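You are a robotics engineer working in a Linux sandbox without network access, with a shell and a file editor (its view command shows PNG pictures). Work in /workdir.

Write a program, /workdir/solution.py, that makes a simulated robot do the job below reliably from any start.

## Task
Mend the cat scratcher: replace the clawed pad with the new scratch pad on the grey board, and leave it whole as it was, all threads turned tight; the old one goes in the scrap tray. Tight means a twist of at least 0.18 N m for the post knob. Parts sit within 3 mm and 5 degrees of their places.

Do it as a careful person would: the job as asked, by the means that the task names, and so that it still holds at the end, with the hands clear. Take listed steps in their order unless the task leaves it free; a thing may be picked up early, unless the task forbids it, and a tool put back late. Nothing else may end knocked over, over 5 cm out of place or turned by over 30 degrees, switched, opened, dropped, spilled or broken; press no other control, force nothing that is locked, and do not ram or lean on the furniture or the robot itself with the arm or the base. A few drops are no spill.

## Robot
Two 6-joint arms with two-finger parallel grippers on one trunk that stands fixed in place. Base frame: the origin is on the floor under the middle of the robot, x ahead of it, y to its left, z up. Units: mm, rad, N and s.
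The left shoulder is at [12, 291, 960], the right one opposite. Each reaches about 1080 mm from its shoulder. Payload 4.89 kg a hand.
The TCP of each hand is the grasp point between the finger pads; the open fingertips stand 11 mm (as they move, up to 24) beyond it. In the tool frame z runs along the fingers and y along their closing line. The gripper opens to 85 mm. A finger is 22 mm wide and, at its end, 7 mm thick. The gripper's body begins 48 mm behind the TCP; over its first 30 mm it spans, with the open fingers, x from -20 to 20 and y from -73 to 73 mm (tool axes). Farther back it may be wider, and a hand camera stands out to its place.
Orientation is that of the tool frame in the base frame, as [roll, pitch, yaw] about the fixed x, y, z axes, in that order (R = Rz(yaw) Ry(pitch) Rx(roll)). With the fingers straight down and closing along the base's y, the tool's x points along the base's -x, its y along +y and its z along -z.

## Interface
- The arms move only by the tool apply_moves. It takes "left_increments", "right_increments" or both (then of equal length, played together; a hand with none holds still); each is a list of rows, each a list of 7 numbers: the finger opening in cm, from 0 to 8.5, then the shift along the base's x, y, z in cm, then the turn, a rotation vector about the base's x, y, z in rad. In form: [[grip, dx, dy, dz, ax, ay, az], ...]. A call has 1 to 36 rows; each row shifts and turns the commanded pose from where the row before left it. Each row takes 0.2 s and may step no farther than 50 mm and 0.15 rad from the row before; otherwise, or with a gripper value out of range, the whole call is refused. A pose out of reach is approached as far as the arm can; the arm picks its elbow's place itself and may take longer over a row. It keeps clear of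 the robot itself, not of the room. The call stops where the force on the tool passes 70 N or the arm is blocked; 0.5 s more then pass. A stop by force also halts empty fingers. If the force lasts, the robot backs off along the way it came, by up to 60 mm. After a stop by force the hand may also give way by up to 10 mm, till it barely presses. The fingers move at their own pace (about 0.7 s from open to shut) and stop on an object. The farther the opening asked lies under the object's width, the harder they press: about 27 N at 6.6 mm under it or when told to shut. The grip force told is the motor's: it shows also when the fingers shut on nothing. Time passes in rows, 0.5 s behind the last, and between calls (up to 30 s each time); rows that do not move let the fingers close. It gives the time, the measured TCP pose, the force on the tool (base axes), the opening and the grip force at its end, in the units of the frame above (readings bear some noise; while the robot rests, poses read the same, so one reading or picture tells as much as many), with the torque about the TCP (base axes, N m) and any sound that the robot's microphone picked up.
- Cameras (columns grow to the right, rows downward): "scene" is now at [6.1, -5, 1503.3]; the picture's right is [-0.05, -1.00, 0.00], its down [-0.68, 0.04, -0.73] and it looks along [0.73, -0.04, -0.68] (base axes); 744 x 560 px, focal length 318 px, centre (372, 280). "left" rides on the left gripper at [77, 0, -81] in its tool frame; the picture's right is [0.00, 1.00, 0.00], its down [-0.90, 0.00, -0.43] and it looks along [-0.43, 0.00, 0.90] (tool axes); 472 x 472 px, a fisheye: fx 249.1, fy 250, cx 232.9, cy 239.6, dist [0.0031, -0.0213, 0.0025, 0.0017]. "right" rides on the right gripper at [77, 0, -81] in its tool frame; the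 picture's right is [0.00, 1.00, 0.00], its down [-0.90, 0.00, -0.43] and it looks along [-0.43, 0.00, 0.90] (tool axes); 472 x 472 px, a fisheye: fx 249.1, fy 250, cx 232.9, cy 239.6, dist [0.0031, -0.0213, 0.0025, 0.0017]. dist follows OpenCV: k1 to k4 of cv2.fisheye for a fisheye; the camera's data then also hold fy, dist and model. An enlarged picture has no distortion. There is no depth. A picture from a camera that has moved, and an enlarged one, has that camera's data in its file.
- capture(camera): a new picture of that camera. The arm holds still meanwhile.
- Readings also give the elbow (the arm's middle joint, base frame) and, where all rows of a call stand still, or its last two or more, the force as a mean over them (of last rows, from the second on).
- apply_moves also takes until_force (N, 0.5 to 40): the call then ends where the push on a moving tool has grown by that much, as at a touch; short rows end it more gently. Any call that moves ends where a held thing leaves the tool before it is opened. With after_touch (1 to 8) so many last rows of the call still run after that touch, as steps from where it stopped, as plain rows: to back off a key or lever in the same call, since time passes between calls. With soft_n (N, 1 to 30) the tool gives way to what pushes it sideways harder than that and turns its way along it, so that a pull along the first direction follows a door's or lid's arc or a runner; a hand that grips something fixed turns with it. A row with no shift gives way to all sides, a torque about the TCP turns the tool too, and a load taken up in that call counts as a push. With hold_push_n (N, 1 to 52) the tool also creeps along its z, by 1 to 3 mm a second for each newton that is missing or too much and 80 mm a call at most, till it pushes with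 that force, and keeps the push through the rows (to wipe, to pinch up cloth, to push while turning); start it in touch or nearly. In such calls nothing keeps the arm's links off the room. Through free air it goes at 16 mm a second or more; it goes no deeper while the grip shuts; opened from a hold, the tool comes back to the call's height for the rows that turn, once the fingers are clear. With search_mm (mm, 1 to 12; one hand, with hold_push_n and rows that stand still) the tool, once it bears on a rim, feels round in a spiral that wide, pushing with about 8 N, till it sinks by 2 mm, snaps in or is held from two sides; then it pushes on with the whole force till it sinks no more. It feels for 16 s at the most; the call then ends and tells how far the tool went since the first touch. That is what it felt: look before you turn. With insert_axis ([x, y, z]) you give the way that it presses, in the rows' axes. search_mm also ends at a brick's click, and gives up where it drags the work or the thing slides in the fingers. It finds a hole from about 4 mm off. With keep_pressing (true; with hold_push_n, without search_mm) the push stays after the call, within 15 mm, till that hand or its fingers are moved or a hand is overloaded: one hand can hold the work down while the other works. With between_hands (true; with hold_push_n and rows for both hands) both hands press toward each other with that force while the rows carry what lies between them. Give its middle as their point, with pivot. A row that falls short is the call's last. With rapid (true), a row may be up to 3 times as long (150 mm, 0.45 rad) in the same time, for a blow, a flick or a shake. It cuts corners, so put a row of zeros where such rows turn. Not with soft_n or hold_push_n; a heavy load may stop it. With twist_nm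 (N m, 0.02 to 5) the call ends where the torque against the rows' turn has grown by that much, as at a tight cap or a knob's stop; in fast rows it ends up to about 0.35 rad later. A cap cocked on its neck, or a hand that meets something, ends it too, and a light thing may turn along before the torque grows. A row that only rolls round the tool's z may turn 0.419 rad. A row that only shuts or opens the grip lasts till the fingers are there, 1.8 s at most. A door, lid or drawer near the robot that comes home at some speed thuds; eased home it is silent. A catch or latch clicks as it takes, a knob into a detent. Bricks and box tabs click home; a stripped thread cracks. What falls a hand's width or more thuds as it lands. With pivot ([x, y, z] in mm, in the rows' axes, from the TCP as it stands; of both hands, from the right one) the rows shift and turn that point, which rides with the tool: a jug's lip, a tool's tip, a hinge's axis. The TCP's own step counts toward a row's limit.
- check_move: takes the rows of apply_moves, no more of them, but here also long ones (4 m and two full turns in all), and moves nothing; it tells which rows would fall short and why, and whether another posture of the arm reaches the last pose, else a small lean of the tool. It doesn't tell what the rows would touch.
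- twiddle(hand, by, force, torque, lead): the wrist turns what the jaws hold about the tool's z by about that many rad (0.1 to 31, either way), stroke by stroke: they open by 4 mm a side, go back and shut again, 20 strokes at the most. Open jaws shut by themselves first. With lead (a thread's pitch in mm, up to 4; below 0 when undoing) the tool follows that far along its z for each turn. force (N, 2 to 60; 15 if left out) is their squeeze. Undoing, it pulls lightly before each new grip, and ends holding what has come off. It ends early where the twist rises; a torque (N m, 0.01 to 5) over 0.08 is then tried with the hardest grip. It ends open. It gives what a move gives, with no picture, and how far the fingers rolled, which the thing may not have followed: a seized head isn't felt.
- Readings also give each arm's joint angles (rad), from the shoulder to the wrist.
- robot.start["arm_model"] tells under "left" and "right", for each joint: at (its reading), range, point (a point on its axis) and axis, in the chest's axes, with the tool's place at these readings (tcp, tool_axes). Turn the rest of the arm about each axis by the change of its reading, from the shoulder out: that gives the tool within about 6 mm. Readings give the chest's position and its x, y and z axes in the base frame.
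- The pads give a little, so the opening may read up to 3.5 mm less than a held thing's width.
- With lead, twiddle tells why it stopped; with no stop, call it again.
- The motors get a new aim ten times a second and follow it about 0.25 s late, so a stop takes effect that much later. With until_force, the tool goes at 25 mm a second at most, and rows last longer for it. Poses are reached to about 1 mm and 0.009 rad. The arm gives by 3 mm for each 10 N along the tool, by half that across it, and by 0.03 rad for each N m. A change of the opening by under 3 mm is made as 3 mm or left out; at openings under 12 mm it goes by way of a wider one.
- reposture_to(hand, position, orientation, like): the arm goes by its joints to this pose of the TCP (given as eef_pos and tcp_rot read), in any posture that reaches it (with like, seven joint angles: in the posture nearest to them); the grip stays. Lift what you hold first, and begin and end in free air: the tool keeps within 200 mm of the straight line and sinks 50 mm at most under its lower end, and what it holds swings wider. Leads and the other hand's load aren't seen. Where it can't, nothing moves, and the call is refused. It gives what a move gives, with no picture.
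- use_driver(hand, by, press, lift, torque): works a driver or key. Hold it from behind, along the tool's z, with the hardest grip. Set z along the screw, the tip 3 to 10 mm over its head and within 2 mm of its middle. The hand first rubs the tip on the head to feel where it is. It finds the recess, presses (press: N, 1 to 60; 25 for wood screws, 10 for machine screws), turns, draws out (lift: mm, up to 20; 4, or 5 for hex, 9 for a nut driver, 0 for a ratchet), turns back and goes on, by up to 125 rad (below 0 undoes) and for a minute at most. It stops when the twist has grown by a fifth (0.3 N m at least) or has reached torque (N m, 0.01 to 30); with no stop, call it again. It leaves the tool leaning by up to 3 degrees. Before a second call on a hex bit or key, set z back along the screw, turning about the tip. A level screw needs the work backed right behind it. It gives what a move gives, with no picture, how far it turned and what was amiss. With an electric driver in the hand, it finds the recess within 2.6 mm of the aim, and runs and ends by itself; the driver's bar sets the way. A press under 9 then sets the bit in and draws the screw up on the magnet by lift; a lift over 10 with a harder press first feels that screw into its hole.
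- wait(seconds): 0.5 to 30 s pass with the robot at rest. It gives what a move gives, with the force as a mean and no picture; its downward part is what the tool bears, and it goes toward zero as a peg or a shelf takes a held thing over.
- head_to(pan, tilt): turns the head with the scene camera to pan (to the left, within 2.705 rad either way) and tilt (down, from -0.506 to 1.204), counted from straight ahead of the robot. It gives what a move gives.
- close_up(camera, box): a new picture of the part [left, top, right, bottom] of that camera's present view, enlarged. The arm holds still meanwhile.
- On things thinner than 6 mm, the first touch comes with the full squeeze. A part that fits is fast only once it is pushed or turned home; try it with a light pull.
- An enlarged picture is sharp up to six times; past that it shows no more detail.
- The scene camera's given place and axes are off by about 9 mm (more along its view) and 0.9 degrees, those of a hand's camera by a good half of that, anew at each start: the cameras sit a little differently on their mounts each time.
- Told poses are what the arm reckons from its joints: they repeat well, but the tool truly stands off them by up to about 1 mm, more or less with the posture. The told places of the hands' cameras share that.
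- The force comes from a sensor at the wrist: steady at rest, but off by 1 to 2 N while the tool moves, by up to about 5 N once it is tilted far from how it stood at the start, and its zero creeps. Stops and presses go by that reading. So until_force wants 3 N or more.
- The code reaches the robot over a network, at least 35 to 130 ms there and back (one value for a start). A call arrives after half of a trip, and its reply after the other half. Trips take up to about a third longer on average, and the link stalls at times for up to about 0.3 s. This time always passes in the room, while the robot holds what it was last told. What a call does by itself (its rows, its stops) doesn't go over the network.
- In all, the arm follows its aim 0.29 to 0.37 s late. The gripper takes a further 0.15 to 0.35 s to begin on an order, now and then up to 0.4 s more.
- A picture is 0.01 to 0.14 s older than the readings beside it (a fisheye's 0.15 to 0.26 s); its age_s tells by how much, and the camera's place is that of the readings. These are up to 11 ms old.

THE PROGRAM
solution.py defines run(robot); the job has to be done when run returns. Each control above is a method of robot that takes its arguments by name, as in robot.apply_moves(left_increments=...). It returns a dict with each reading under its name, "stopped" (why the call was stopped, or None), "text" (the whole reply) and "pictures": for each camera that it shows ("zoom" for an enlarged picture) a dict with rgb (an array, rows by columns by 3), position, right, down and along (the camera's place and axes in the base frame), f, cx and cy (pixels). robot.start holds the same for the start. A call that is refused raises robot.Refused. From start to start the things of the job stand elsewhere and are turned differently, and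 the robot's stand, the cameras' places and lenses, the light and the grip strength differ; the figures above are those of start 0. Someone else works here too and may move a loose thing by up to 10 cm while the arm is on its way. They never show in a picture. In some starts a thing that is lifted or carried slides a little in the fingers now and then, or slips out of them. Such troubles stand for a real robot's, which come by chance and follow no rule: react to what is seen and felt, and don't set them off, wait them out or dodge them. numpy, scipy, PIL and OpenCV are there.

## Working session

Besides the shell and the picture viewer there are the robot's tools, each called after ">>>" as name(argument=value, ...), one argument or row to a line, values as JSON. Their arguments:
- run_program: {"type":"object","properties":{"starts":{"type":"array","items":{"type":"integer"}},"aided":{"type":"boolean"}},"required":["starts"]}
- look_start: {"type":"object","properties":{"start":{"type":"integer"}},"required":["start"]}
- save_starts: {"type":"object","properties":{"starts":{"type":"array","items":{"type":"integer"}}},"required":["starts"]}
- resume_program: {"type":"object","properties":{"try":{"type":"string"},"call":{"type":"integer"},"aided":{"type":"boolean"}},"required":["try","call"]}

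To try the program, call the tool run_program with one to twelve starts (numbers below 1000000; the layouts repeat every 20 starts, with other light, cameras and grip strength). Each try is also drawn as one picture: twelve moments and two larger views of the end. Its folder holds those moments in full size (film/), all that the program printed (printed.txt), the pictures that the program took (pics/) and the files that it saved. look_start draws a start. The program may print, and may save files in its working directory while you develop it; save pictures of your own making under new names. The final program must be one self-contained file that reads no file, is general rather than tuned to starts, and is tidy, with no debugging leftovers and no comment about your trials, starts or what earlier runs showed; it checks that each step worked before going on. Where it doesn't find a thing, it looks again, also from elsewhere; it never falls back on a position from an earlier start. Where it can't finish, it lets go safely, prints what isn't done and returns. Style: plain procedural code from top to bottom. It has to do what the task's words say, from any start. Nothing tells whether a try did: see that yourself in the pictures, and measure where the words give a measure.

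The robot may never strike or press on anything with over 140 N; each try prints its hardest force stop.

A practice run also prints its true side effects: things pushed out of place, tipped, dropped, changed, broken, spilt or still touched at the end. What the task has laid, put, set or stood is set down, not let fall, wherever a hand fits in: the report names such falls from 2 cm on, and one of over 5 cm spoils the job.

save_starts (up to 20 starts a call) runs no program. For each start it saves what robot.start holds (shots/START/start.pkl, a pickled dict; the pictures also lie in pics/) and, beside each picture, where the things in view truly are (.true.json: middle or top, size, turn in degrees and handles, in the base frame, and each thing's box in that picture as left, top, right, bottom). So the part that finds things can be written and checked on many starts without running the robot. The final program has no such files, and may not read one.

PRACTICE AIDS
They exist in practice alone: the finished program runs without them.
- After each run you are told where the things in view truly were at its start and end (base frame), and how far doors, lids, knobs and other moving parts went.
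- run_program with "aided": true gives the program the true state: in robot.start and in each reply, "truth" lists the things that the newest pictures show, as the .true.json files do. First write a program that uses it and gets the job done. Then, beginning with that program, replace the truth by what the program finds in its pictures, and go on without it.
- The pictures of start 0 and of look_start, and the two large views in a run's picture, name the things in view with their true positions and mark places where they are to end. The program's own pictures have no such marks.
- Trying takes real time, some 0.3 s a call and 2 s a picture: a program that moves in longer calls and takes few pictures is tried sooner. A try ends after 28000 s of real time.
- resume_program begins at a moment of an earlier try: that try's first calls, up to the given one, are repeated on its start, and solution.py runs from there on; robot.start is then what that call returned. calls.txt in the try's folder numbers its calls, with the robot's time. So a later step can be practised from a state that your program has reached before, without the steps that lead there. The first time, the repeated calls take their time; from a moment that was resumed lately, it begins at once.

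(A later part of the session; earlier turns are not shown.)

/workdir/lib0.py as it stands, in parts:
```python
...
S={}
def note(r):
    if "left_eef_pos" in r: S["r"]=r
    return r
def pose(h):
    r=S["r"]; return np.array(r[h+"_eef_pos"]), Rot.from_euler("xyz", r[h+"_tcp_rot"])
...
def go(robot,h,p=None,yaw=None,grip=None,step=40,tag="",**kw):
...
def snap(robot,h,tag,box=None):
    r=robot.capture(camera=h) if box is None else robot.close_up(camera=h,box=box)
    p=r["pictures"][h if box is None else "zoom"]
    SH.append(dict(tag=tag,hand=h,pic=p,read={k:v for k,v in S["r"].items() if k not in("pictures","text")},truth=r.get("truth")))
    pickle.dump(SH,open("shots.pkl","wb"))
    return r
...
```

View /workdir/v/a.png

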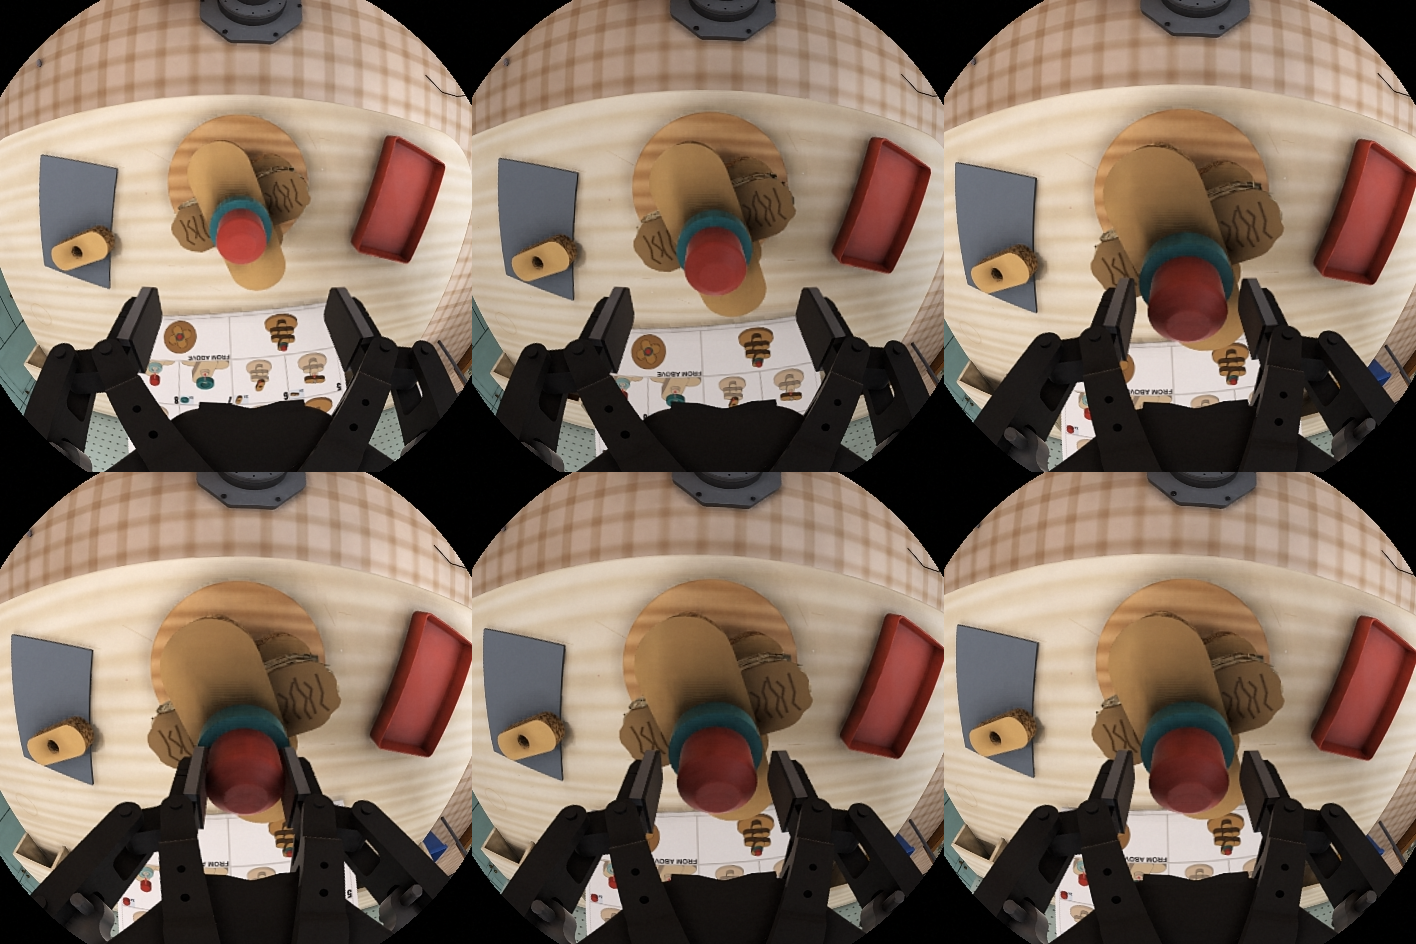

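>>> resume_program(
  try="003_start0",
  call=13,
  aided=true,
)

```text
start 0: the program ran to its end; ended at 231 s after 6 calls; force stops 0; side effects: cs knob is still touched; picture: runs/004_start0/film.png
truly, at the start (base frame, mm): scratcher base middle [728.0, -63.0, 844.0], turned -88.0 degrees; scratch pad middle [728.0, -63.0, 785.0], turned -148.0 degrees; scratch pad middle [728.0, -63.0, 815.0], turned -58.0 degrees; scratch pad middle [728.0, -63.0, 845.0], turned -148.0 degrees; scratch pad middle [838.0, -358.0, 761.0], turned -72.0 degrees; scratch pad middle [728.0, -63.0, 905.0], turned -158.0 degrees; post collar middle [728.0, -63.0, 927.0], turned -88.0 degrees; post knob middle [728.0, -63.0, 949.0], turned -88.0 degrees; clawed pad middle [728.0, -63.0, 875.0], turned -68.0 degrees; scrap top [744.0, 232.0, 744.0], turned -102.0 degrees
truly, at the end (base frame, mm): scratcher base middle [728.0, -63.0, 844.0], turned -88.0 degrees; scratch pad middle [728.0, -63.0, 785.0], turned -148.0 degrees; scratch pad middle [728.0, -63.0, 815.0], turned -58.0 degrees; scratch pad middle [728.0, -63.0, 845.0], turned -148.0 degrees; scratch pad middle [838.0, -358.0, 761.0], turned -72.0 degrees; scratch pad middle [728.0, -63.0, 905.0], turned -158.0 degrees; post collar middle [728.0, -63.0, 927.0], turned -88.0 degrees; post knob middle [728.0, -63.0, 962.0], turned 88.0 degrees; clawed pad middle [728.0, -63.0, 875.0], turned -68.0 degrees; scrap top [744.0, 232.0, 744.0], turned -102.0 degrees; scrap tray middle [744.0, 232.0, 757.0], turned -102.0 degrees; scratcher leaflet middle [1081.0, -66.0, 873.0], turned -83.0 degrees; grey board middle [795.0, -380.0, 743.0], turned -105.0 degrees
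twiddle t 197.7 stop None pos [728.4, -63.2, 966.8] rot [-3.14, -0.016, -0.133] F [-0.7, 0.2, -0.1] M [-0.01, -0.1, 0.0] w 56.9 gf 0.0
     ['fingers rolled: -15.533', 'strokes: 6']
[('post knob', [728.0, -63.0, 956.0], 87.0)]
twiddle t 230.7 stop it has come off its thread and is still held pos [728.1, -62.9, 973.4] rot [-3.135, -0.018, -0.131] F [-0.7, -0.3, -0.3] M [0.05, -0.1, 0.0] w 37.6 gf 26.6
     ['fingers rolled: -6.283', 'strokes: 3', 'stopped: it has come off its thread and is still held']
[('post knob', [728.0, -63.0, 962.0], 88.0)]
```

```bash
cd /workdir; cat runs/004_start0/calls.txt | tail -8
cat > body.py <<'EOF'
def tr(robot,h,tag,names,box=None):
    r=snap(robot,h,tag,box)
    print("   truth",[(t["name"],t["centre"],t["yaw"],t["tilt"]) for t in r["truth"] if "centre" in t and any(n in t["name"] for n in names)])
def run(robot):
    note(robot.start); h="right"; post=np.array([728,-63.])
    note(robot.wait(seconds=0.5))
    S["gright"]=25
    p,R=pose(h)
    go(robot,h,p+[0,0,40],step=10,tag="lift knob")
    tr(robot,h,"knob lifted",["knob"])
    robot.close_up(camera="scene", box=[340,215,420,275])
    go(robot,h,[*post,1020],0)
    tr(robot,h,"knob lifted",["knob"],[136,200,336,400])
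    go(robot,h,[640,-200,1020],0)
    go(robot,h,[640,-200,785],0)
    go(robot,h,[640,-200,750],0,step=3,until_force=4,tag="touch")
    go(robot,h,grip=60,tag="open")
    go(robot,h,[640,-200,860],0)
    tr(robot,h,"knob parked",["knob"])
    go(robot,h,[640,-200,1020],0,grip=70)
    go(robot,h,[*post,1000],0)
    tr(robot,h,"collar",["collar"])
    tr(robot,h,"collar",["collar"],[176,190,296,310])
    robot.close_up(camera="scene", box=[340,215,420,275])
    go(robot,h,[*post,960],0.38,grip=52)
    go(robot,h,[*post,930],0.38,step=2,until_force=4,tag="tip on collar/pad")
    go(robot,h,[*post,960],0.38,grip=70)
    go(robot,h,[*post,944],0.38,step=8)
    go(robot,h,grip=40,tag="grip collar")
    tr(robot,h,"collar gripped",["collar"])
    go(robot,h,[*post,1000],0.38,step=10,tag="lift collar")
    tr(robot,h,"collar lifted",["collar"])
    tr(robot,h,"collar lifted",["collar"],[136,200,336,400])
    go(robot,h,[620,-300,1000],0)
    go(robot,h,[620,-300,780],0)
    go(robot,h,[620,-300,745],0,step=3,until_force=4,tag="touch")
    go(robot,h,grip=70,tag="open")
    go(robot,h,[620,-300,860],0)
    tr(robot,h,"collar parked",["collar"])
    go(robot,h,[620,-300,1020],0,grip=85)
    go(robot,h,[*post,1000],0.38)
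    tr(robot,h,"pad",["pad"])
    tr(robot,h,"pad",["collar"],[176,190,296,310])
    robot.close_up(camera="scene", box=[340,215,420,275])
EOF
cat lib0.py body.py > solution.py
```

```text
12 84.6 s capture
13 123.7 s twiddle
14 124.8 s wait
15 197.7 s twiddle
16 197.8 s capture
17 230.7 s twiddle
18 230.7 s capture
19 230.8 s close_up
```

>>> resume_program(
  try="004_start0",
  call=17,
  aided=true,
)

```text
start 0: the program ran to its end; ended at 273 s after 37 calls; force stops 0; side effects: none; picture: runs/005_start0/film.png
truly, at the start (base frame, mm): scratcher base middle [728.0, -63.0, 844.0], turned -88.0 degrees; scratch pad middle [728.0, -63.0, 785.0], turned -148.0 degrees; scratch pad middle [728.0, -63.0, 815.0], turned -58.0 degrees; scratch pad middle [728.0, -63.0, 845.0], turned -148.0 degrees; scratch pad middle [838.0, -358.0, 761.0], turned -72.0 degrees; scratch pad middle [728.0, -63.0, 905.0], turned -158.0 degrees; post collar middle [728.0, -63.0, 927.0], turned -88.0 degrees; post knob middle [728.0, -63.0, 949.0], turned -88.0 degrees; clawed pad middle [728.0, -63.0, 875.0], turned -68.0 degrees; scrap top [744.0, 232.0, 744.0], turned -102.0 degrees
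truly, at the end (base frame, mm): scratcher base middle [728.0, -63.0, 844.0], turned -88.0 degrees; scratch pad middle [728.0, -63.0, 785.0], turned -148.0 degrees; scratch pad middle [728.0, -63.0, 815.0], turned -58.0 degrees; scratch pad middle [728.0, -63.0, 845.0], turned -148.0 degrees; scratch pad middle [838.0, -358.0, 761.0], turned -72.0 degrees; scratch pad middle [728.0, -63.0, 905.0], turned -158.0 degrees; post collar middle [620.0, -300.0, 747.0], turned -105.0 degrees; post knob middle [639.0, -200.0, 755.0], turned -85.0 degrees; clawed pad middle [728.0, -63.0, 875.0], turned -68.0 degrees; scrap top [744.0, 232.0, 744.0], turned -102.0 degrees; scrap tray middle [744.0, 232.0, 757.0], turned -102.0 degrees; scratcher leaflet middle [1081.0, -66.0, 873.0], turned -83.0 degrees; grey board middle [795.0, -380.0, 743.0], turned -105.0 degrees
anged by as much as was asked; the commanded pose now lies on the row's line, as far along as the tool got"]
 t 255.2 stop None pos [728.3, -63.6, 959.8] rot [3.136, 0.002, -2.757] F [-0.2, 0.2, 0.4] M [-0.02, -0.02, -0.01] w 70.0 gf 0.1
 t 256.2 stop None pos [728.1, -62.6, 944.2] rot [-3.138, -0.002, -2.758] F [-0.1, -0.3, 0.8] M [0.04, -0.02, 0.01] w 70.0 gf 0.0
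grip collar t 257.5 stop None pos [728.1, -62.6, 944.2] rot [-3.14, -0.002, -2.766] F [-0.3, -0.2, 1.1] M [0.07, -0.03, 0.01] w 51.1 gf 27.0
   truth [('post collar', [728.0, -62.0, 927.0], -88.0, 0)]
lift collar t 259.5 stop None pos [727.7, -62.8, 999.7] rot [-3.138, 0.0, -2.758] F [-0.6, 0.0, -0.1] M [0.01, -0.09, -0.02] w 51.1 gf 26.1
   truth [('post collar', [728.0, -63.0, 983.0], -87.0, 0)]
   truth [('post collar', [728.0, -63.0, 983.0], -87.0, 0)]
 t 261.7 stop None pos [619.8, -300.8, 999.3] rot [3.138, 0.0, 3.14] F [-0.4, 0.5, 0.2] M [-0.05, -0.05, 0.01] w 51.1 gf 26.5
 t 263.5 stop None pos [620.2, -299.8, 780.5] rot [3.138, 0.002, -3.141] F [-0.2, 0.0, 0.0] M [0.0, -0.04, 0.01] w 51.1 gf 27.2
touch t 265.6 stop stopped in row 8 (right hand): the force on the tool changed by as much as was asked; the commanded pose now lies on the row's line, as far along as the tool got pos [620.1, -300.1, 763.7] rot [-3.136, 0.0, 3.141] F [-0.9, 0.5, 0.8] M [-0.05, -0.14, 0.01] w 50.0 gf 25.8
     ["stopped in row 8 (right hand): the force on the tool changed by as much as was asked; the commanded pose now lies on the row's line, as far along as the tool got"]
open t 266.9 stop None pos [620.1, -300.1, 763.8] rot [-3.136, 0.0, 3.141] F [-0.9, 0.3, 1.0] M [-0.04, -0.14, 0.01] w 70.4 gf 0.1
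 t 268.2 stop None pos [619.9, -300.2, 860.6] rot [3.136, -0.003, 3.142] F [-0.2, 0.2, 0.6] M [-0.03, -0.03, -0.01] w 70.4 gf 0.0
   truth [('post collar', [620.0, -300.0, 747.0], -105.0, 0)]
 t 269.7 stop None pos [620.1, -300.3, 1020.2] rot [-3.138, 0.0, -3.141] F [-0.5, -0.1, -0.2] M [0.01, -0.08, 0.0] w 85.1 gf 0.1
 t 272.7 stop None pos [727.7, -63.7, 999.6] rot [-3.141, 0.005, -2.761] F [-0.6, -0.3, 0.2] M [0.06, -0.1, -0.01] w 85.1 gf 0.0
   truth [('scratch pad', [728.0, -63.0, 785.0], -148.0, 0), ('scratch pad', [728.0, -63.0, 815.0], -58.0, 0), ('scratch pad', [728.0, -63.0, 845.0], -148.0, 0), ('scratch pad', [838.0, -358.0, 761.0], -72.0, 0), ('scratch pad', [728.0, -63.0, 905.0], -158.0, 0), ('clawed pad', [728.0, -63.0, 875.0], -68.0, 0)]
   truth [('post collar', [620.0, -300.0, 747.0], -105.0, 0)]
```

```bash
cd /workdir; cat > mont.py <<'EOF'
import sys,glob
from PIL import Image,ImageDraw
def mont(fs,out,cols=4,size=(400,400)):
    rows=(len(fs)+cols-1)//cols
    im=Image.new('RGB',(size[0]*cols,size[1]*rows))
    for i,f in enumerate(fs):
        a=Image.open(f).convert('RGB');a.thumbnail(size);ImageDraw.Draw(a).text((2,2),f.split('/')[-1],fill=(255,255,0))
        im.paste(a,((i%cols)*size[0],(i//cols)*size[1]))
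    im.save(out)
if __name__=='__main__':
    d=glob.glob(f'/workdir/runs/{sys.argv[1]}_*')[0]
    fs=[f for f in sorted(glob.glob(d+'/pics/*.png')) if not f.split('/')[-1].startswith('000')]
    a=int(sys.argv[2]) if len(sys.argv)>2 else 0; b=int(sys.argv[3]) if len(sys.argv)>3 else 99
    print(len(fs)); mont(fs[a:b],'/workdir/v/a.png')
EOF
cat runs/005*/printed.txt; python3 mont.py 005
```

```text
lift knob t 233.2 stop None pos [727.6, -63.1, 1012.9] rot [-3.135, -0.017, -0.131] F [-0.4, 0.5, -0.1] M [-0.07, -0.05, 0.0] w 37.6 gf 26.5
   truth [('post knob', [728.0, -63.0, 1002.0], 88.0, 2)]
 t 238.4 stop None pos [728.2, -63.0, 1019.5] rot [3.133, -0.016, -3.138] F [-0.5, 0.1, 0.3] M [-0.01, -0.08, 0.0] w 37.6 gf 26.6
   truth [('post knob', [728.0, -63.0, 1009.0], -85.0, 2)]
 t 240.1 stop None pos [639.3, -199.9, 1020.2] rot [-3.14, -0.005, 3.138] F [-0.6, 0.5, 0.3] M [-0.08, -0.09, 0.0] w 37.6 gf 27.0
 t 242.0 stop None pos [640.6, -199.9, 784.9] rot [-3.14, -0.004, 3.14] F [-0.3, 0.3, 1.2] M [-0.04, -0.04, 0.02] w 37.6 gf 26.4
touch t 244.3 stop stopped in row 9 (right hand): the force on the tool changed by as much as was asked; the commanded pose now lies on the row's line, as far along as the tool got pos [639.6, -200.2, 766.3] rot [-3.138, 0.004, 3.14] F [-0.6, 0.2, 1.2] M [-0.01, -0.09, 0.02] w 37.6 gf 26.5
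     ["stopped in row 9 (right hand): the force on the tool changed by as much as was asked; the commanded pose now lies on the row's line, as far along as the tool got"]
open t 245.6 stop None pos [639.6, -200.2, 766.3] rot [-3.138, 0.004, 3.14] F [-0.7, 0.2, 0.5] M [-0.02, -0.1, 0.01] w 59.9 gf 0.1
 t 246.9 stop None pos [639.6, -200.1, 859.8] rot [3.136, 0.0, -3.138] F [0.1, 0.1, -0.3] M [-0.01, 0.01, -0.01] w 59.9 gf 0.0
   truth [('post knob', [639.0, -200.0, 755.0], -85.0, 0)]
 t 248.6 stop None pos [640.5, -200.4, 1019.2] rot [3.136, 0.0, -3.138] F [-0.3, -0.1, 0.3] M [0.03, -0.05, -0.01] w 70.0 gf 0.1
 t 250.3 stop None pos [728.1, -62.3, 1000.7] rot [-3.138, -0.004, 3.139] F [-0.5, 0.3, 0.5] M [-0.04, -0.08, 0.01] w 70.0 gf 0.0
   truth [('post collar', [728.0, -63.0, 927.0], -88.0, 0)]
   truth [('post collar', [728.0, -63.0, 927.0], -88.0, 0)]
 t 251.7 stop None pos [728.5, -63.0, 960.7] rot [-3.138, 0.003, -2.763] F [-0.2, 0.1, 1.4] M [-0.01, -0.04, 0.0] w 52.0 gf 0.0
tip on collar/pad t 253.7 stop stopped in row 7 (right hand): the force on the tool changed by as much as was asked; the commanded pose now lies on the row's line, as far along as the tool got pos [728.2, -62.5, 953.2] rot [-3.138, 0.003, -2.765] F [-0.4, -0.1, 1.6] M [-0.02, -0.07, 0.0] w 52.0 gf 0.1
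     ["stopped in row 7 (right hand): the force on the tool changed by as much as was asked; the commanded pose now lies on the row's line, as far along as the tool got"]
 t 255.2 stop None pos [728.3, -63.6, 959.8] rot [3.136, 0.002, -2.757] F [-0.2, 0.2, 0.4] M [-0.02, -0.02, -0.01] w 70.0 gf 0.1
 t 256.2 stop None pos [728.1, -62.6, 944.2] rot [-3.138, -0.002, -2.758] F [-0.1, -0.3, 0.8] M [0.04, -0.02, 0.01] w 70.0 gf 0.0
grip collar t 257.5 stop None pos [728.1, -62.6, 944.2] rot [-3.14, -0.002, -2.766] F [-0.3, -0.2, 1.1] M [0.07, -0.03, 0.01] w 51.1 gf 27.0
   truth [('post collar', [728.0, -62.0, 927.0], -88.0, 0)]
lift collar t 259.5 stop None pos [727.7, -62.8, 999.7] rot [-3.138, 0.0, -2.758] F [-0.6, 0.0, -0.1] M [0.01, -0.09, -0.02] w 51.1 gf 26.1
   truth [('post collar', [728.0, -63.0, 983.0], -87.0, 0)]
   truth [('post collar', [728.0, -63.0, 983.0], -87.0, 0)]
 t 261.7 stop None pos [619.8, -300.8, 999.3] rot [3.138, 0.0, 3.14] F [-0.4, 0.5, 0.2] M [-0.05, -0.05, 0.01] w 51.1 gf 26.5
 t 263.5 stop None pos [620.2, -299.8, 780.5] rot [3.138, 0.002, -3.141] F [-0.2, 0.0, 0.0] M [0.0, -0.04, 0.01] w 51.1 gf 27.2
touch t 265.6 stop stopped in row 8 (right hand): the force on the tool changed by as much as was asked; the commanded pose now lies on the row's line, as far along as the tool got pos [620.1, -300.1, 763.7] rot [-3.136, 0.0, 3.141] F [-0.9, 0.5, 0.8] M [-0.05, -0.14, 0.01] w 50.0 gf 25.8
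     ["stopped in row 8 (right hand): the force on the tool changed by as much as was asked; the commanded pose now lies on the row's line, as far along as the tool got"]
open t 266.9 stop None pos [620.1, -300.1, 763.8] rot [-3.136, 0.0, 3.141] F [-0.9, 0.3, 1.0] M [-0.04, -0.14, 0.01] w 70.4 gf 0.1
 t 268.2 stop None pos [619.9, -300.2, 860.6] rot [3.136, -0.003, 3.142] F [-0.2, 0.2, 0.6] M [-0.03, -0.03, -0.01] w 70.4 gf 0.0
   truth [('post collar', [620.0, -300.0, 747.0], -105.0, 0)]
 t 269.7 stop None pos [620.1, -300.3, 1020.2] rot [-3.138, 0.0, -3.141] F [-0.5, -0.1, -0.2] M [0.01, -0.08, 0.0] w 85.1 gf 0.1
 t 272.7 stop None pos [727.7, -63.7, 999.6] rot [-3.141, 0.005, -2.761] F [-0.6, -0.3, 0.2] M [0.06, -0.1, -0.01] w 85.1 gf 0.0
   truth [('scratch pad', [728.0, -63.0, 785.0], -148.0, 0), ('scratch pad', [728.0, -63.0, 815.0], -58.0, 0), ('scratch pad', [728.0, -63.0, 845.0], -148.0, 0), ('scratch pad', [838.0, -358.0, 761.0], -72.0, 0), ('scratch pad', [728.0, -63.0, 905.0], -158.0, 0), ('clawed pad', [728.0, -63.0, 875.0], -68.0, 0)]
   truth [('post collar', [620.0, -300.0, 747.0], -105.0, 0)]
14
```

View /workdir/v/a.png

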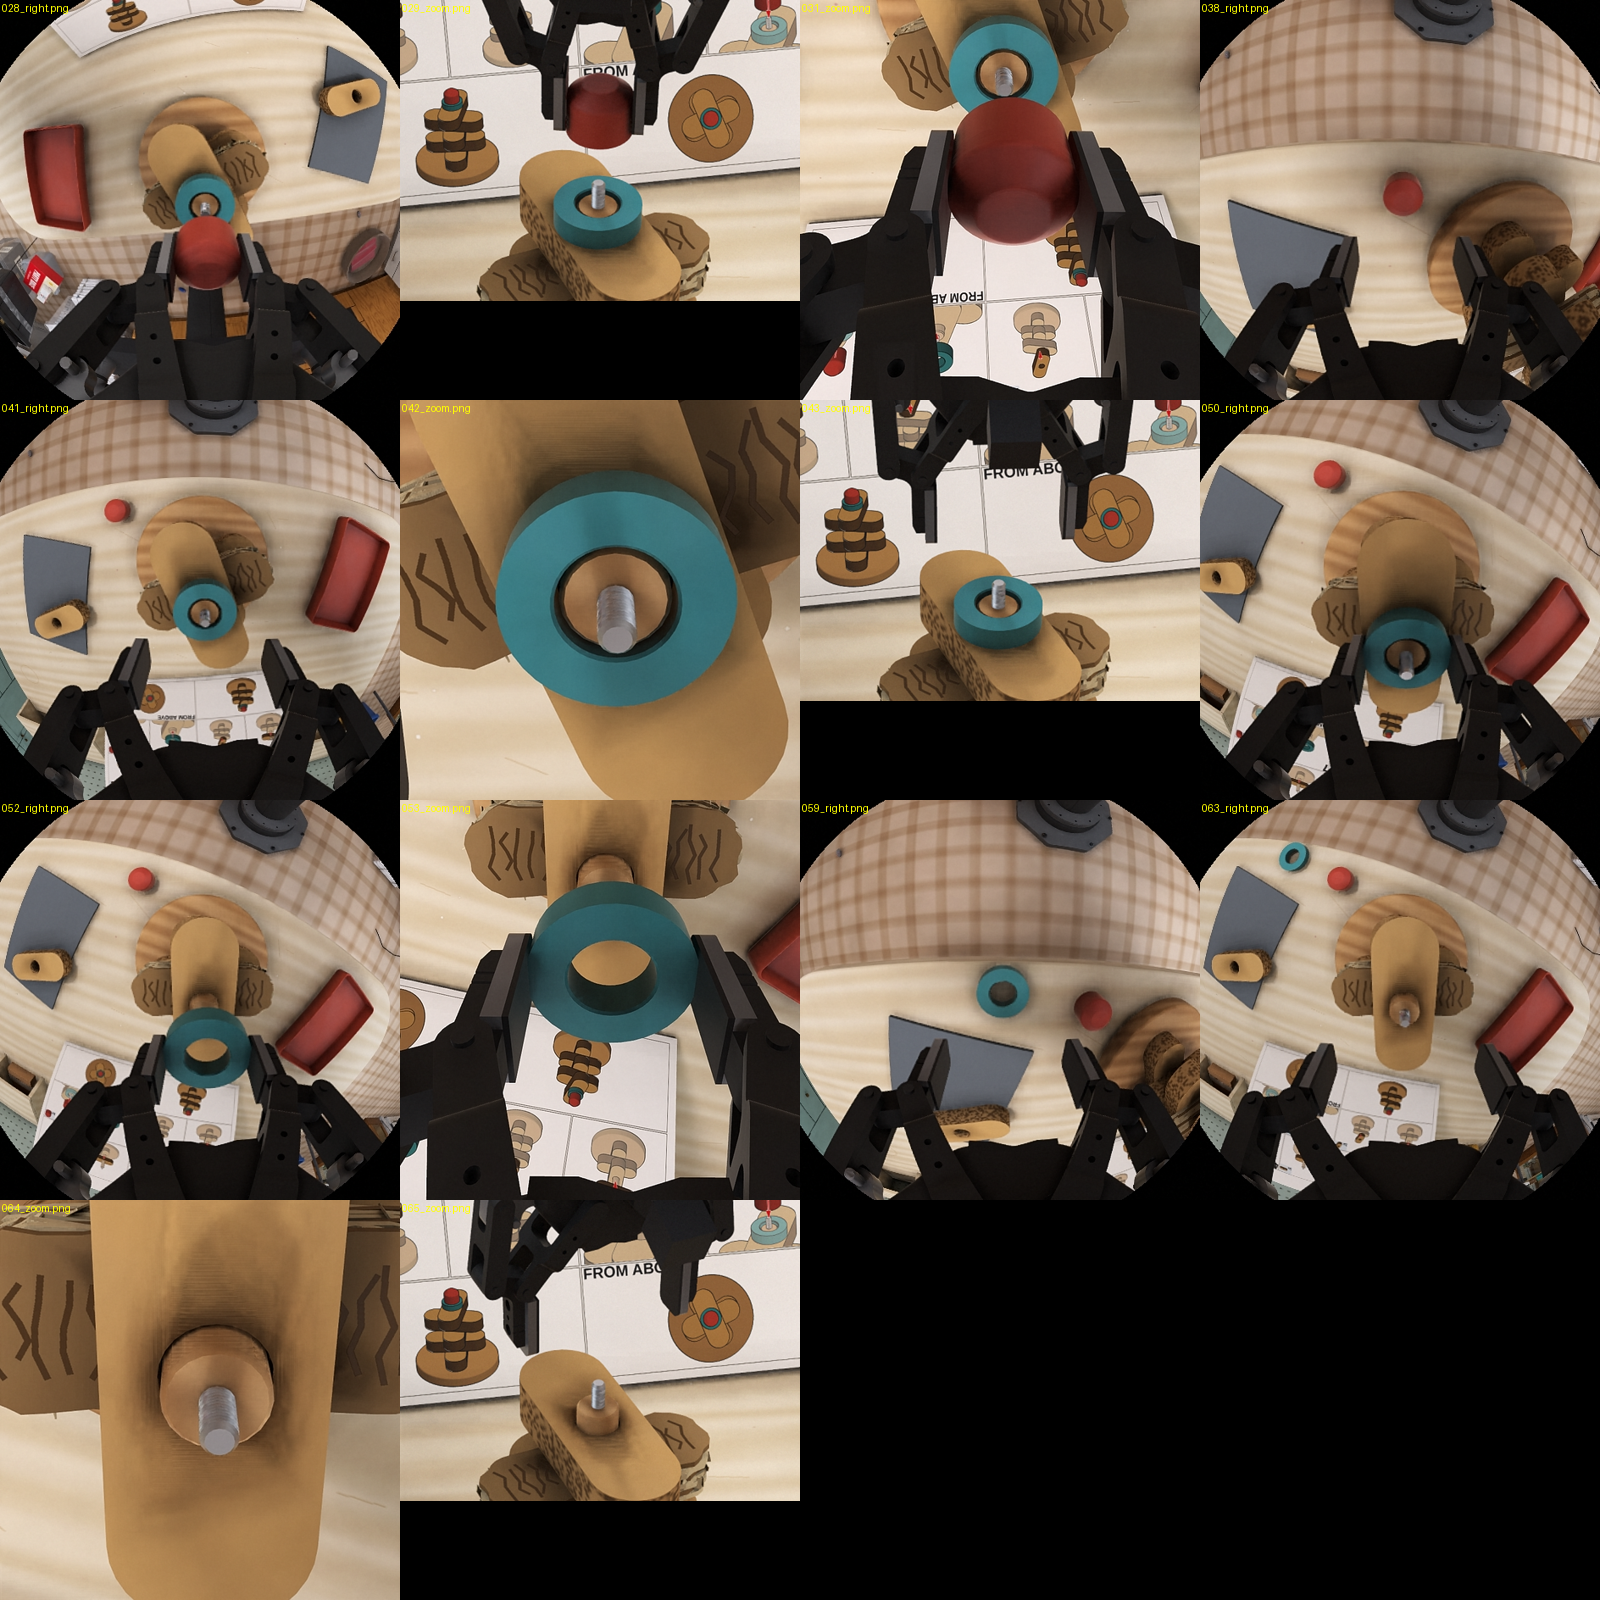

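```bash
cd /workdir; tail -4 runs/005_start0/calls.txt
cat > body.py <<'EOF'
def tr(robot,h,tag,names,box=None):
    r=snap(robot,h,tag,box)
    print("   truth",[(t["name"],t["centre"],t["yaw"],t["tilt"]) for t in r["truth"] if "centre" in t and any(n in t["name"] for n in names) and t["centre"][2] not in (785,815,845)])
def u(a): return np.array([np.cos(a),np.sin(a)])
def run(robot):
    note(robot.start); h="right"; post=np.array([728,-63.])
    note(robot.wait(seconds=0.5))
    a=np.radians(22); g=post+35*u(a)
    go(robot,h,[*g,1000],a,grip=75)
    tr(robot,h,"over top pad",["pad"])
    go(robot,h,[*g,915],a,step=20)
    go(robot,h,grip=44,tag="grip")
    tr(robot,h,"top pad gripped",["pad"])
    go(robot,h,[*g,1000],a,step=10,tag="lift")
    tr(robot,h,"top pad lifted",["pad"])
    tr(robot,h,"top pad lifted",["pad"],[116,130,356,370])
    go(robot,h,[700,-520,1000],0)
    go(robot,h,[700,-520,790],0)
    go(robot,h,[700,-520,750],0,step=3,until_force=4,tag="touch")
    go(robot,h,grip=75,tag="open")
    go(robot,h,[700,-520,860],0)
    tr(robot,h,"top pad parked",["pad"])
    go(robot,h,[700,-520,1000],0)
    go(robot,h,[600,-350,1100],0)
    h="left"
    a=np.radians(112); g=post+35*u(a)
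    go(robot,h,[*g,1000],a,grip=75)
    tr(robot,h,"over clawed",["pad"])
    tr(robot,h,"over clawed",["pad"],[116,100,356,340])
    go(robot,h,[*g,886],a,step=20)
    go(robot,h,grip=44,tag="grip")
    tr(robot,h,"clawed gripped",["pad"])
    go(robot,h,[*g,1000],a,step=10,tag="lift")
    tr(robot,h,"clawed lifted",["pad"])
    a=np.radians(168-180); g=np.array([744,232])+35*u(a)
    go(robot,h,[*g,1000],a)
    go(robot,h,[*g,800],a)
    tr(robot,h,"over tray",["pad"])
    go(robot,h,[*g,750],a,step=3,until_force=4,tag="touch")
    go(robot,h,grip=68,tag="open")
    go(robot,h,[*g,900],a)
    tr(robot,h,"in tray",["pad"])
    go(robot,h,[550,300,1100],0)
    h="right"
    a=np.radians(-72); g=np.array([838,-358])+35*u(a)
    go(robot,h,[*g,1000],a,grip=75)
    go(robot,h,[*g,860],a,grip=75)
    tr(robot,h,"over new",["pad"])
    go(robot,h,[*g,772],a,step=20)
    go(robot,h,grip=44,tag="grip")
    go(robot,h,[*g,1000],a,step=30,tag="lift")
    a=np.radians(-68); g=post+35*u(a)
    go(robot,h,[*g,985],a)
    tr(robot,h,"new over post",["pad"])
    tr(robot,h,"new over post",["pad"],[166,180,306,320])
    go(robot,h,[*(g+[2,1]),985],a)
    go(robot,h,[*(g+[2,1]),870],a,step=4,until_force=8,tag="thread")
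    tr(robot,h,"new on post",["pad"])
EOF
cat lib0.py body.py > solution.py
```

```text
51 272.7 s apply_moves
52 272.8 s capture
53 272.8 s close_up
54 272.9 s close_up
```

>>> resume_program(
  try="005_start0",
  call=51,
  aided=true,
)

```text
start 0: the program ran to its end; ended at 339 s after 45 calls; force stops 0; side effects: cs pad4 is still touched; picture: runs/006_start0/film.png
truly, at the start (base frame, mm): scratcher base middle [728.0, -63.0, 844.0], turned -88.0 degrees; scratch pad middle [728.0, -63.0, 785.0], turned -148.0 degrees; scratch pad middle [728.0, -63.0, 815.0], turned -58.0 degrees; scratch pad middle [728.0, -63.0, 845.0], turned -148.0 degrees; scratch pad middle [838.0, -358.0, 761.0], turned -72.0 degrees; scratch pad middle [728.0, -63.0, 905.0], turned -158.0 degrees; post collar middle [728.0, -63.0, 927.0], turned -88.0 degrees; post knob middle [728.0, -63.0, 949.0], turned -88.0 degrees; clawed pad middle [728.0, -63.0, 875.0], turned -68.0 degrees; scrap top [744.0, 232.0, 744.0], turned -102.0 degrees
truly, at the end (base frame, mm): scratcher base middle [728.0, -63.0, 844.0], turned -88.0 degrees; scratch pad middle [728.0, -63.0, 785.0], turned -148.0 degrees; scratch pad middle [728.0, -63.0, 815.0], turned -58.0 degrees; scratch pad middle [728.0, -63.0, 845.0], turned -148.0 degrees; scratch pad middle [729.0, -63.0, 944.0], turned -68.0 degrees; scratch pad middle [664.0, -520.0, 755.0], turned -179.0 degrees; post collar middle [620.0, -300.0, 747.0], turned -105.0 degrees; post knob middle [639.0, -200.0, 755.0], turned -85.0 degrees; clawed pad middle [745.0, 231.0, 759.0], turned 168.0 degrees; scrap top [744.0, 232.0, 744.0], turned -102.0 degrees; scratcher leaflet middle [1081.0, -66.0, 873.0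], turned -83.0 degrees; grey board middle [795.0, -380.0, 743.0], turned -105.0 degrees; scrap tray middle [744.0, 232.0, 757.0], turned -102.0 degrees
-0.002, 2.934] F [0.2, -0.2, 0.3] M [0.01, 0.03, 0.03] w 68.0 gf 0.0
 t 320.1 stop None pos [778.0, 224.9, 900.3] rot [-3.14, 0.0, 2.934] F [0.0, -0.2, -0.3] M [0.0, 0.0, -0.02] w 68.0 gf 0.1
   truth [('scratch pad', [838.0, -358.0, 761.0], -72.0, 0), ('scratch pad', [664.0, -520.0, 755.0], -179.0, 0), ('clawed pad', [745.0, 231.0, 759.0], 168.0, 0)]
 t 322.5 stop None pos [550.0, 300.3, 1099.7] rot [3.14, 0.004, 3.138] F [0.0, -0.1, -1.0] M [0.02, 0.01, -0.03] w 68.0 gf 0.1
 t 325.8 stop None pos [847.6, -391.1, 1001.0] rot [-3.141, -0.002, 1.885] F [-0.5, 0.0, 0.4] M [0.01, -0.07, -0.01] w 74.9 gf 0.0
 t 327.3 stop None pos [848.9, -391.4, 860.4] rot [-3.14, -0.002, 1.885] F [-0.3, 0.2, 0.7] M [-0.03, -0.04, 0.01] w 74.9 gf 0.0
   truth [('scratch pad', [838.0, -358.0, 761.0], -72.0, 0), ('scratch pad', [664.0, -520.0, 755.0], -179.0, 0), ('clawed pad', [745.0, 231.0, 759.0], 168.0, 0)]
 t 329.0 stop None pos [849.1, -391.3, 771.8] rot [3.136, 0.0, 1.885] F [-0.3, 0.1, 0.2] M [-0.01, -0.05, 0.01] w 74.9 gf 0.0
grip t 330.7 stop None pos [849.1, -391.4, 771.9] rot [3.136, 0.0, 1.885] F [-0.3, -0.1, 0.6] M [0.04, -0.03, 0.01] w 53.3 gf 21.5
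lift t 333.0 stop None pos [849.2, -390.9, 999.2] rot [-3.136, 0.007, 1.885] F [-0.6, 0.1, -0.8] M [-0.02, -0.09, 0.0] w 53.3 gf 21.2
 t 335.3 stop None pos [741.2, -95.9, 985.1] rot [3.136, -0.003, 1.955] F [-0.2, -0.4, 0.4] M [0.04, -0.04, 0.01] w 53.3 gf 22.5
   truth [('scratch pad', [728.0, -63.0, 975.0], -68.0, 0), ('scratch pad', [664.0, -520.0, 755.0], -179.0, 0), ('clawed pad', [745.0, 231.0, 759.0], 168.0, 0)]
   truth [('scratch pad', [728.0, -63.0, 975.0], -68.0, 0), ('scratch pad', [664.0, -520.0, 755.0], -179.0, 0), ('clawed pad', [745.0, 231.0, 759.0], 168.0, 0)]
 t 336.3 stop None pos [743.3, -94.8, 984.4] rot [-3.136, 0.0, 1.955] F [-0.3, 0.6, -0.3] M [-0.1, -0.05, 0.01] w 53.3 gf 22.0
thread t 338.9 stop stopped in row 11 (right hand): the force on the tool changed by as much as was asked; the commanded pose now lies on the row's line, as far along as the tool got pos [742.5, -95.0, 954.1] rot [-3.136, -0.002, 1.957] F [-0.8, -0.3, -0.1] M [0.04, -0.04, 0.01] w 53.3 gf 22.3
     ["stopped in row 11 (right hand): the force on the tool changed by as much as was asked; the commanded pose now lies on the row's line, as far along as the tool got"]
   truth [('scratch pad', [729.0, -63.0, 944.0], -68.0, 0), ('scratch pad', [664.0, -520.0, 755.0], -179.0, 0), ('clawed pad', [745.0, 231.0, 759.0], 168.0, 0)]
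```

```bash
cd /workdir; grep -v "^     \[\"stopped in" runs/006*/printed.txt | sed 's/the force on the tool changed by.*got//' | cut -c1-260; python3 mont.py 006
```

```text
 t 276.1 stop None pos [760.7, -49.2, 1000.2] rot [3.138, -0.002, -2.752] F [-0.5, -0.5, 0.2] M [0.06, -0.08, 0.01] w 75.2 gf 0.1
   truth [('scratch pad', [838.0, -358.0, 761.0], -72.0, 0), ('scratch pad', [728.0, -63.0, 905.0], -158.0, 0), ('clawed pad', [728.0, -63.0, 875.0], -68.0, 0)]
 t 277.9 stop None pos [760.7, -49.1, 915.1] rot [-3.138, -0.005, -2.761] F [-0.6, 0.6, 0.8] M [-0.08, -0.08, 0.0] w 75.2 gf 0.0
grip t 280.0 stop None pos [760.9, -49.2, 915.3] rot [-3.138, -0.005, -2.761] F [0.0, 0.2, 0.8] M [-0.06, -0.02, 0.02] w 53.3 gf 25.8
   truth [('scratch pad', [838.0, -358.0, 761.0], -72.0, 0), ('scratch pad', [728.0, -63.0, 905.0], -158.0, 0), ('clawed pad', [728.0, -63.0, 875.0], -68.0, 0)]
lift t 282.5 stop None pos [760.6, -49.9, 999.6] rot [3.14, 0.009, -2.761] F [-0.8, -0.2, -0.4] M [0.04, -0.12, 0.0] w 53.3 gf 25.9
   truth [('scratch pad', [838.0, -358.0, 761.0], -72.0, 0), ('scratch pad', [728.0, -63.0, 989.0], -158.0, 0), ('clawed pad', [728.0, -63.0, 875.0], -68.0, 0)]
   truth [('scratch pad', [838.0, -358.0, 761.0], -72.0, 0), ('scratch pad', [728.0, -63.0, 989.0], -158.0, 0), ('clawed pad', [728.0, -63.0, 875.0], -68.0, 0)]
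 t 285.9 stop None pos [699.4, -520.5, 999.6] rot [-3.138, -0.007, -3.14] F [-0.3, 0.3, -0.6] M [-0.05, -0.07, 0.0] w 53.3 gf 26.0
 t 287.8 stop None pos [700.6, -519.4, 790.2] rot [-3.138, 0.002, -3.14] F [-0.2, 0.1, 0.8] M [0.0, -0.05, 0.01] w 53.3 gf 26.8
touch t 290.5 stop stopped in row 11 (right hand):  pos [700.1, -519.3, 765.5] rot [-3.138, 0.0, -3.14] F [-0.4, 0.0, 0.7] M [0.03, -0.08, 0.02] w 53.3 gf 26.1
open t 292.0 stop None pos [700.1, -519.3, 765.5] rot [-3.138, 0.0, -3.14] F [-0.2, -0.1, 0.6] M [0.01, -0.04, 0.01] w 74.9 gf 0.0
 t 293.2 stop None pos [700.1, -520.4, 860.1] rot [3.135, 0.0, 3.134] F [-0.7, -0.1, -0.2] M [0.02, -0.11, 0.0] w 74.9 gf 0.1
   truth [('scratch pad', [838.0, -358.0, 761.0], -72.0, 0), ('scratch pad', [664.0, -520.0, 755.0], -179.0, 0), ('clawed pad', [728.0, -63.0, 875.0], -68.0, 0)]
 t 295.0 stop None pos [700.1, -520.1, 999.8] rot [-3.14, 0.001, -3.14] F [-0.5, -0.2, 0.2] M [0.02, -0.09, 0.0] w 74.9 gf 0.0
 t 297.8 stop None pos [599.9, -349.7, 1099.8] rot [3.14, -0.002, -3.14] F [-0.3, -0.3, 0.3] M [0.05, -0.04, 0.0] w 74.9 gf 0.1
 t 301.2 stop None pos [714.2, -30.6, 999.5] rot [-3.14, 0.002, -1.183] F [0.1, -0.3, 0.0] M [0.01, 0.01, 0.03] w 75.2 gf 0.1
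   truth [('scratch pad', [838.0, -358.0, 761.0], -72.0, 0), ('scratch pad', [664.0, -520.0, 755.0], -179.0, 0), ('clawed pad', [728.0, -63.0, 875.0], -68.0, 0)]
   truth [('scratch pad', [838.0, -358.0, 761.0], -72.0, 0), ('scratch pad', [664.0, -520.0, 755.0], -179.0, 0), ('clawed pad', [728.0, -63.0, 875.0], -68.0, 0)]
 t 303.2 stop None pos [715.0, -30.5, 886.4] rot [-3.14, 0.002, -1.194] F [0.3, -0.7, 0.1] M [0.08, 0.05, 0.0] w 75.2 gf 0.0
grip t 305.3 stop None pos [715.1, -30.4, 886.6] rot [-3.138, 0.002, -1.194] F [0.5, -0.7, 0.4] M [0.1, 0.06, -0.01] w 52.7 gf 26.0
   truth [('scratch pad', [838.0, -358.0, 761.0], -72.0, 0), ('scratch pad', [664.0, -520.0, 755.0], -179.0, 0), ('clawed pad', [728.0, -63.0, 875.0], -68.0, 0)]
lift t 308.5 stop None pos [714.9, -29.7, 999.3] rot [3.142, -0.005, -1.185] F [0.2, -0.4, -0.4] M [0.05, 0.05, -0.01] w 52.7 gf 25.8
   truth [('scratch pad', [838.0, -358.0, 761.0], -72.0, 0), ('scratch pad', [664.0, -520.0, 755.0], -179.0, 0), ('clawed pad', [728.0, -63.0, 988.0], -68.0, 1)]
 t 312.6 stop None pos [779.2, 224.5, 999.0] rot [3.129, 0.0, 2.936] F [0.6, -0.6, -0.3] M [0.04, 0.04, -0.01] w 52.7 gf 26.0
 t 314.2 stop None pos [778.4, 224.4, 800.1] rot [-3.134, -0.002, 2.927] F [0.4, -0.4, -0.3] M [0.04, 0.05, 0.0] w 52.7 gf 25.9
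   truth [('scratch pad', [838.0, -358.0, 761.0], -72.0, 0), ('scratch pad', [664.0, -520.0, 755.0], -179.0, 0), ('clawed pad', [745.0, 231.0, 789.0], 168.0, 0)]
touch t 317.4 stop stopped in row 13 (left hand):  pos [778.2, 224.2, 770.8] rot [-3.14, -0.002, 2.934] F [0.0, -0.2, 0.8] M [0.02, -0.03, 0.02] w 52.7 gf 25.9
open t 318.6 stop None pos [778.2, 224.2, 770.8] rot [-3.14, -0.002, 2.934] F [0.2, -0.2, 0.3] M [0.01, 0.03, 0.03] w 68.0 gf 0.0
 t 320.1 stop None pos [778.0, 224.9, 900.3] rot [-3.14, 0.0, 2.934] F [0.0, -0.2, -0.3] M [0.0, 0.0, -0.02] w 68.0 gf 0.1
   truth [('scratch pad', [838.0, -358.0, 761.0], -72.0, 0), ('scratch pad', [664.0, -520.0, 755.0], -179.0, 0), ('clawed pad', [745.0, 231.0, 759.0], 168.0, 0)]
 t 322.5 stop None pos [550.0, 300.3, 1099.7] rot [3.14, 0.004, 3.138] F [0.0, -0.1, -1.0] M [0.02, 0.01, -0.03] w 68.0 gf 0.1
 t 325.8 stop None pos [847.6, -391.1, 1001.0] rot [-3.141, -0.002, 1.885] F [-0.5, 0.0, 0.4] M [0.01, -0.07, -0.01] w 74.9 gf 0.0
 t 327.3 stop None pos [848.9, -391.4, 860.4] rot [-3.14, -0.002, 1.885] F [-0.3, 0.2, 0.7] M [-0.03, -0.04, 0.01] w 74.9 gf 0.0
   truth [('scratch pad', [838.0, -358.0, 761.0], -72.0, 0), ('scratch pad', [664.0, -520.0, 755.0], -179.0, 0), ('clawed pad', [745.0, 231.0, 759.0], 168.0, 0)]
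 t 329.0 stop None pos [849.1, -391.3, 771.8] rot [3.136, 0.0, 1.885] F [-0.3, 0.1, 0.2] M [-0.01, -0.05, 0.01] w 74.9 gf 0.0
grip t 330.7 stop None pos [849.1, -391.4, 771.9] rot [3.136, 0.0, 1.885] F [-0.3, -0.1, 0.6] M [0.04, -0.03, 0.01] w 53.3 gf 21.5
lift t 333.0 stop None pos [849.2, -390.9, 999.2] rot [-3.136, 0.007, 1.885] F [-0.6, 0.1, -0.8] M [-0.02, -0.09, 0.0] w 53.3 gf 21.2
 t 335.3 stop None pos [741.2, -95.9, 985.1] rot [3.136, -0.003, 1.955] F [-0.2, -0.4, 0.4] M [0.04, -0.04, 0.01] w 53.3 gf 22.5
   truth [('scratch pad', [728.0, -63.0, 975.0], -68.0, 0), ('scratch pad', [664.0, -520.0, 755.0], -179.0, 0), ('clawed pad', [745.0, 231.0, 759.0], 168.0, 0)]
   truth [('scratch pad', [728.0, -63.0, 975.0], -68.0, 0), ('scratch pad', [664.0, -520.0, 755.0], -179.0, 0), ('clawed pad', [745.0, 231.0, 759.0], 168.0, 0)]
 t 336.3 stop None pos [743.3, -94.8, 984.4] rot [-3.136, 0.0, 1.955] F [-0.3, 0.6, -0.3] M [-0.1, -0.05, 0.01] w 53.3 gf 22.0
thread t 338.9 stop stopped in row 11 (right hand):  pos [742.5, -95.0, 954.1] rot [-3.136, -0.002, 1.957] F [-0.8, -0.3, -0.1] M [0.04, -0.04, 0.01] w 53.3 gf 22.3
   truth [('scratch pad', [729.0, -63.0, 944.0], -68.0, 0), ('scratch pad', [664.0, -520.0, 755.0], -179.0, 0), ('clawed pad', [745.0, 231.0, 759.0], 168.0, 0)]
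15
```

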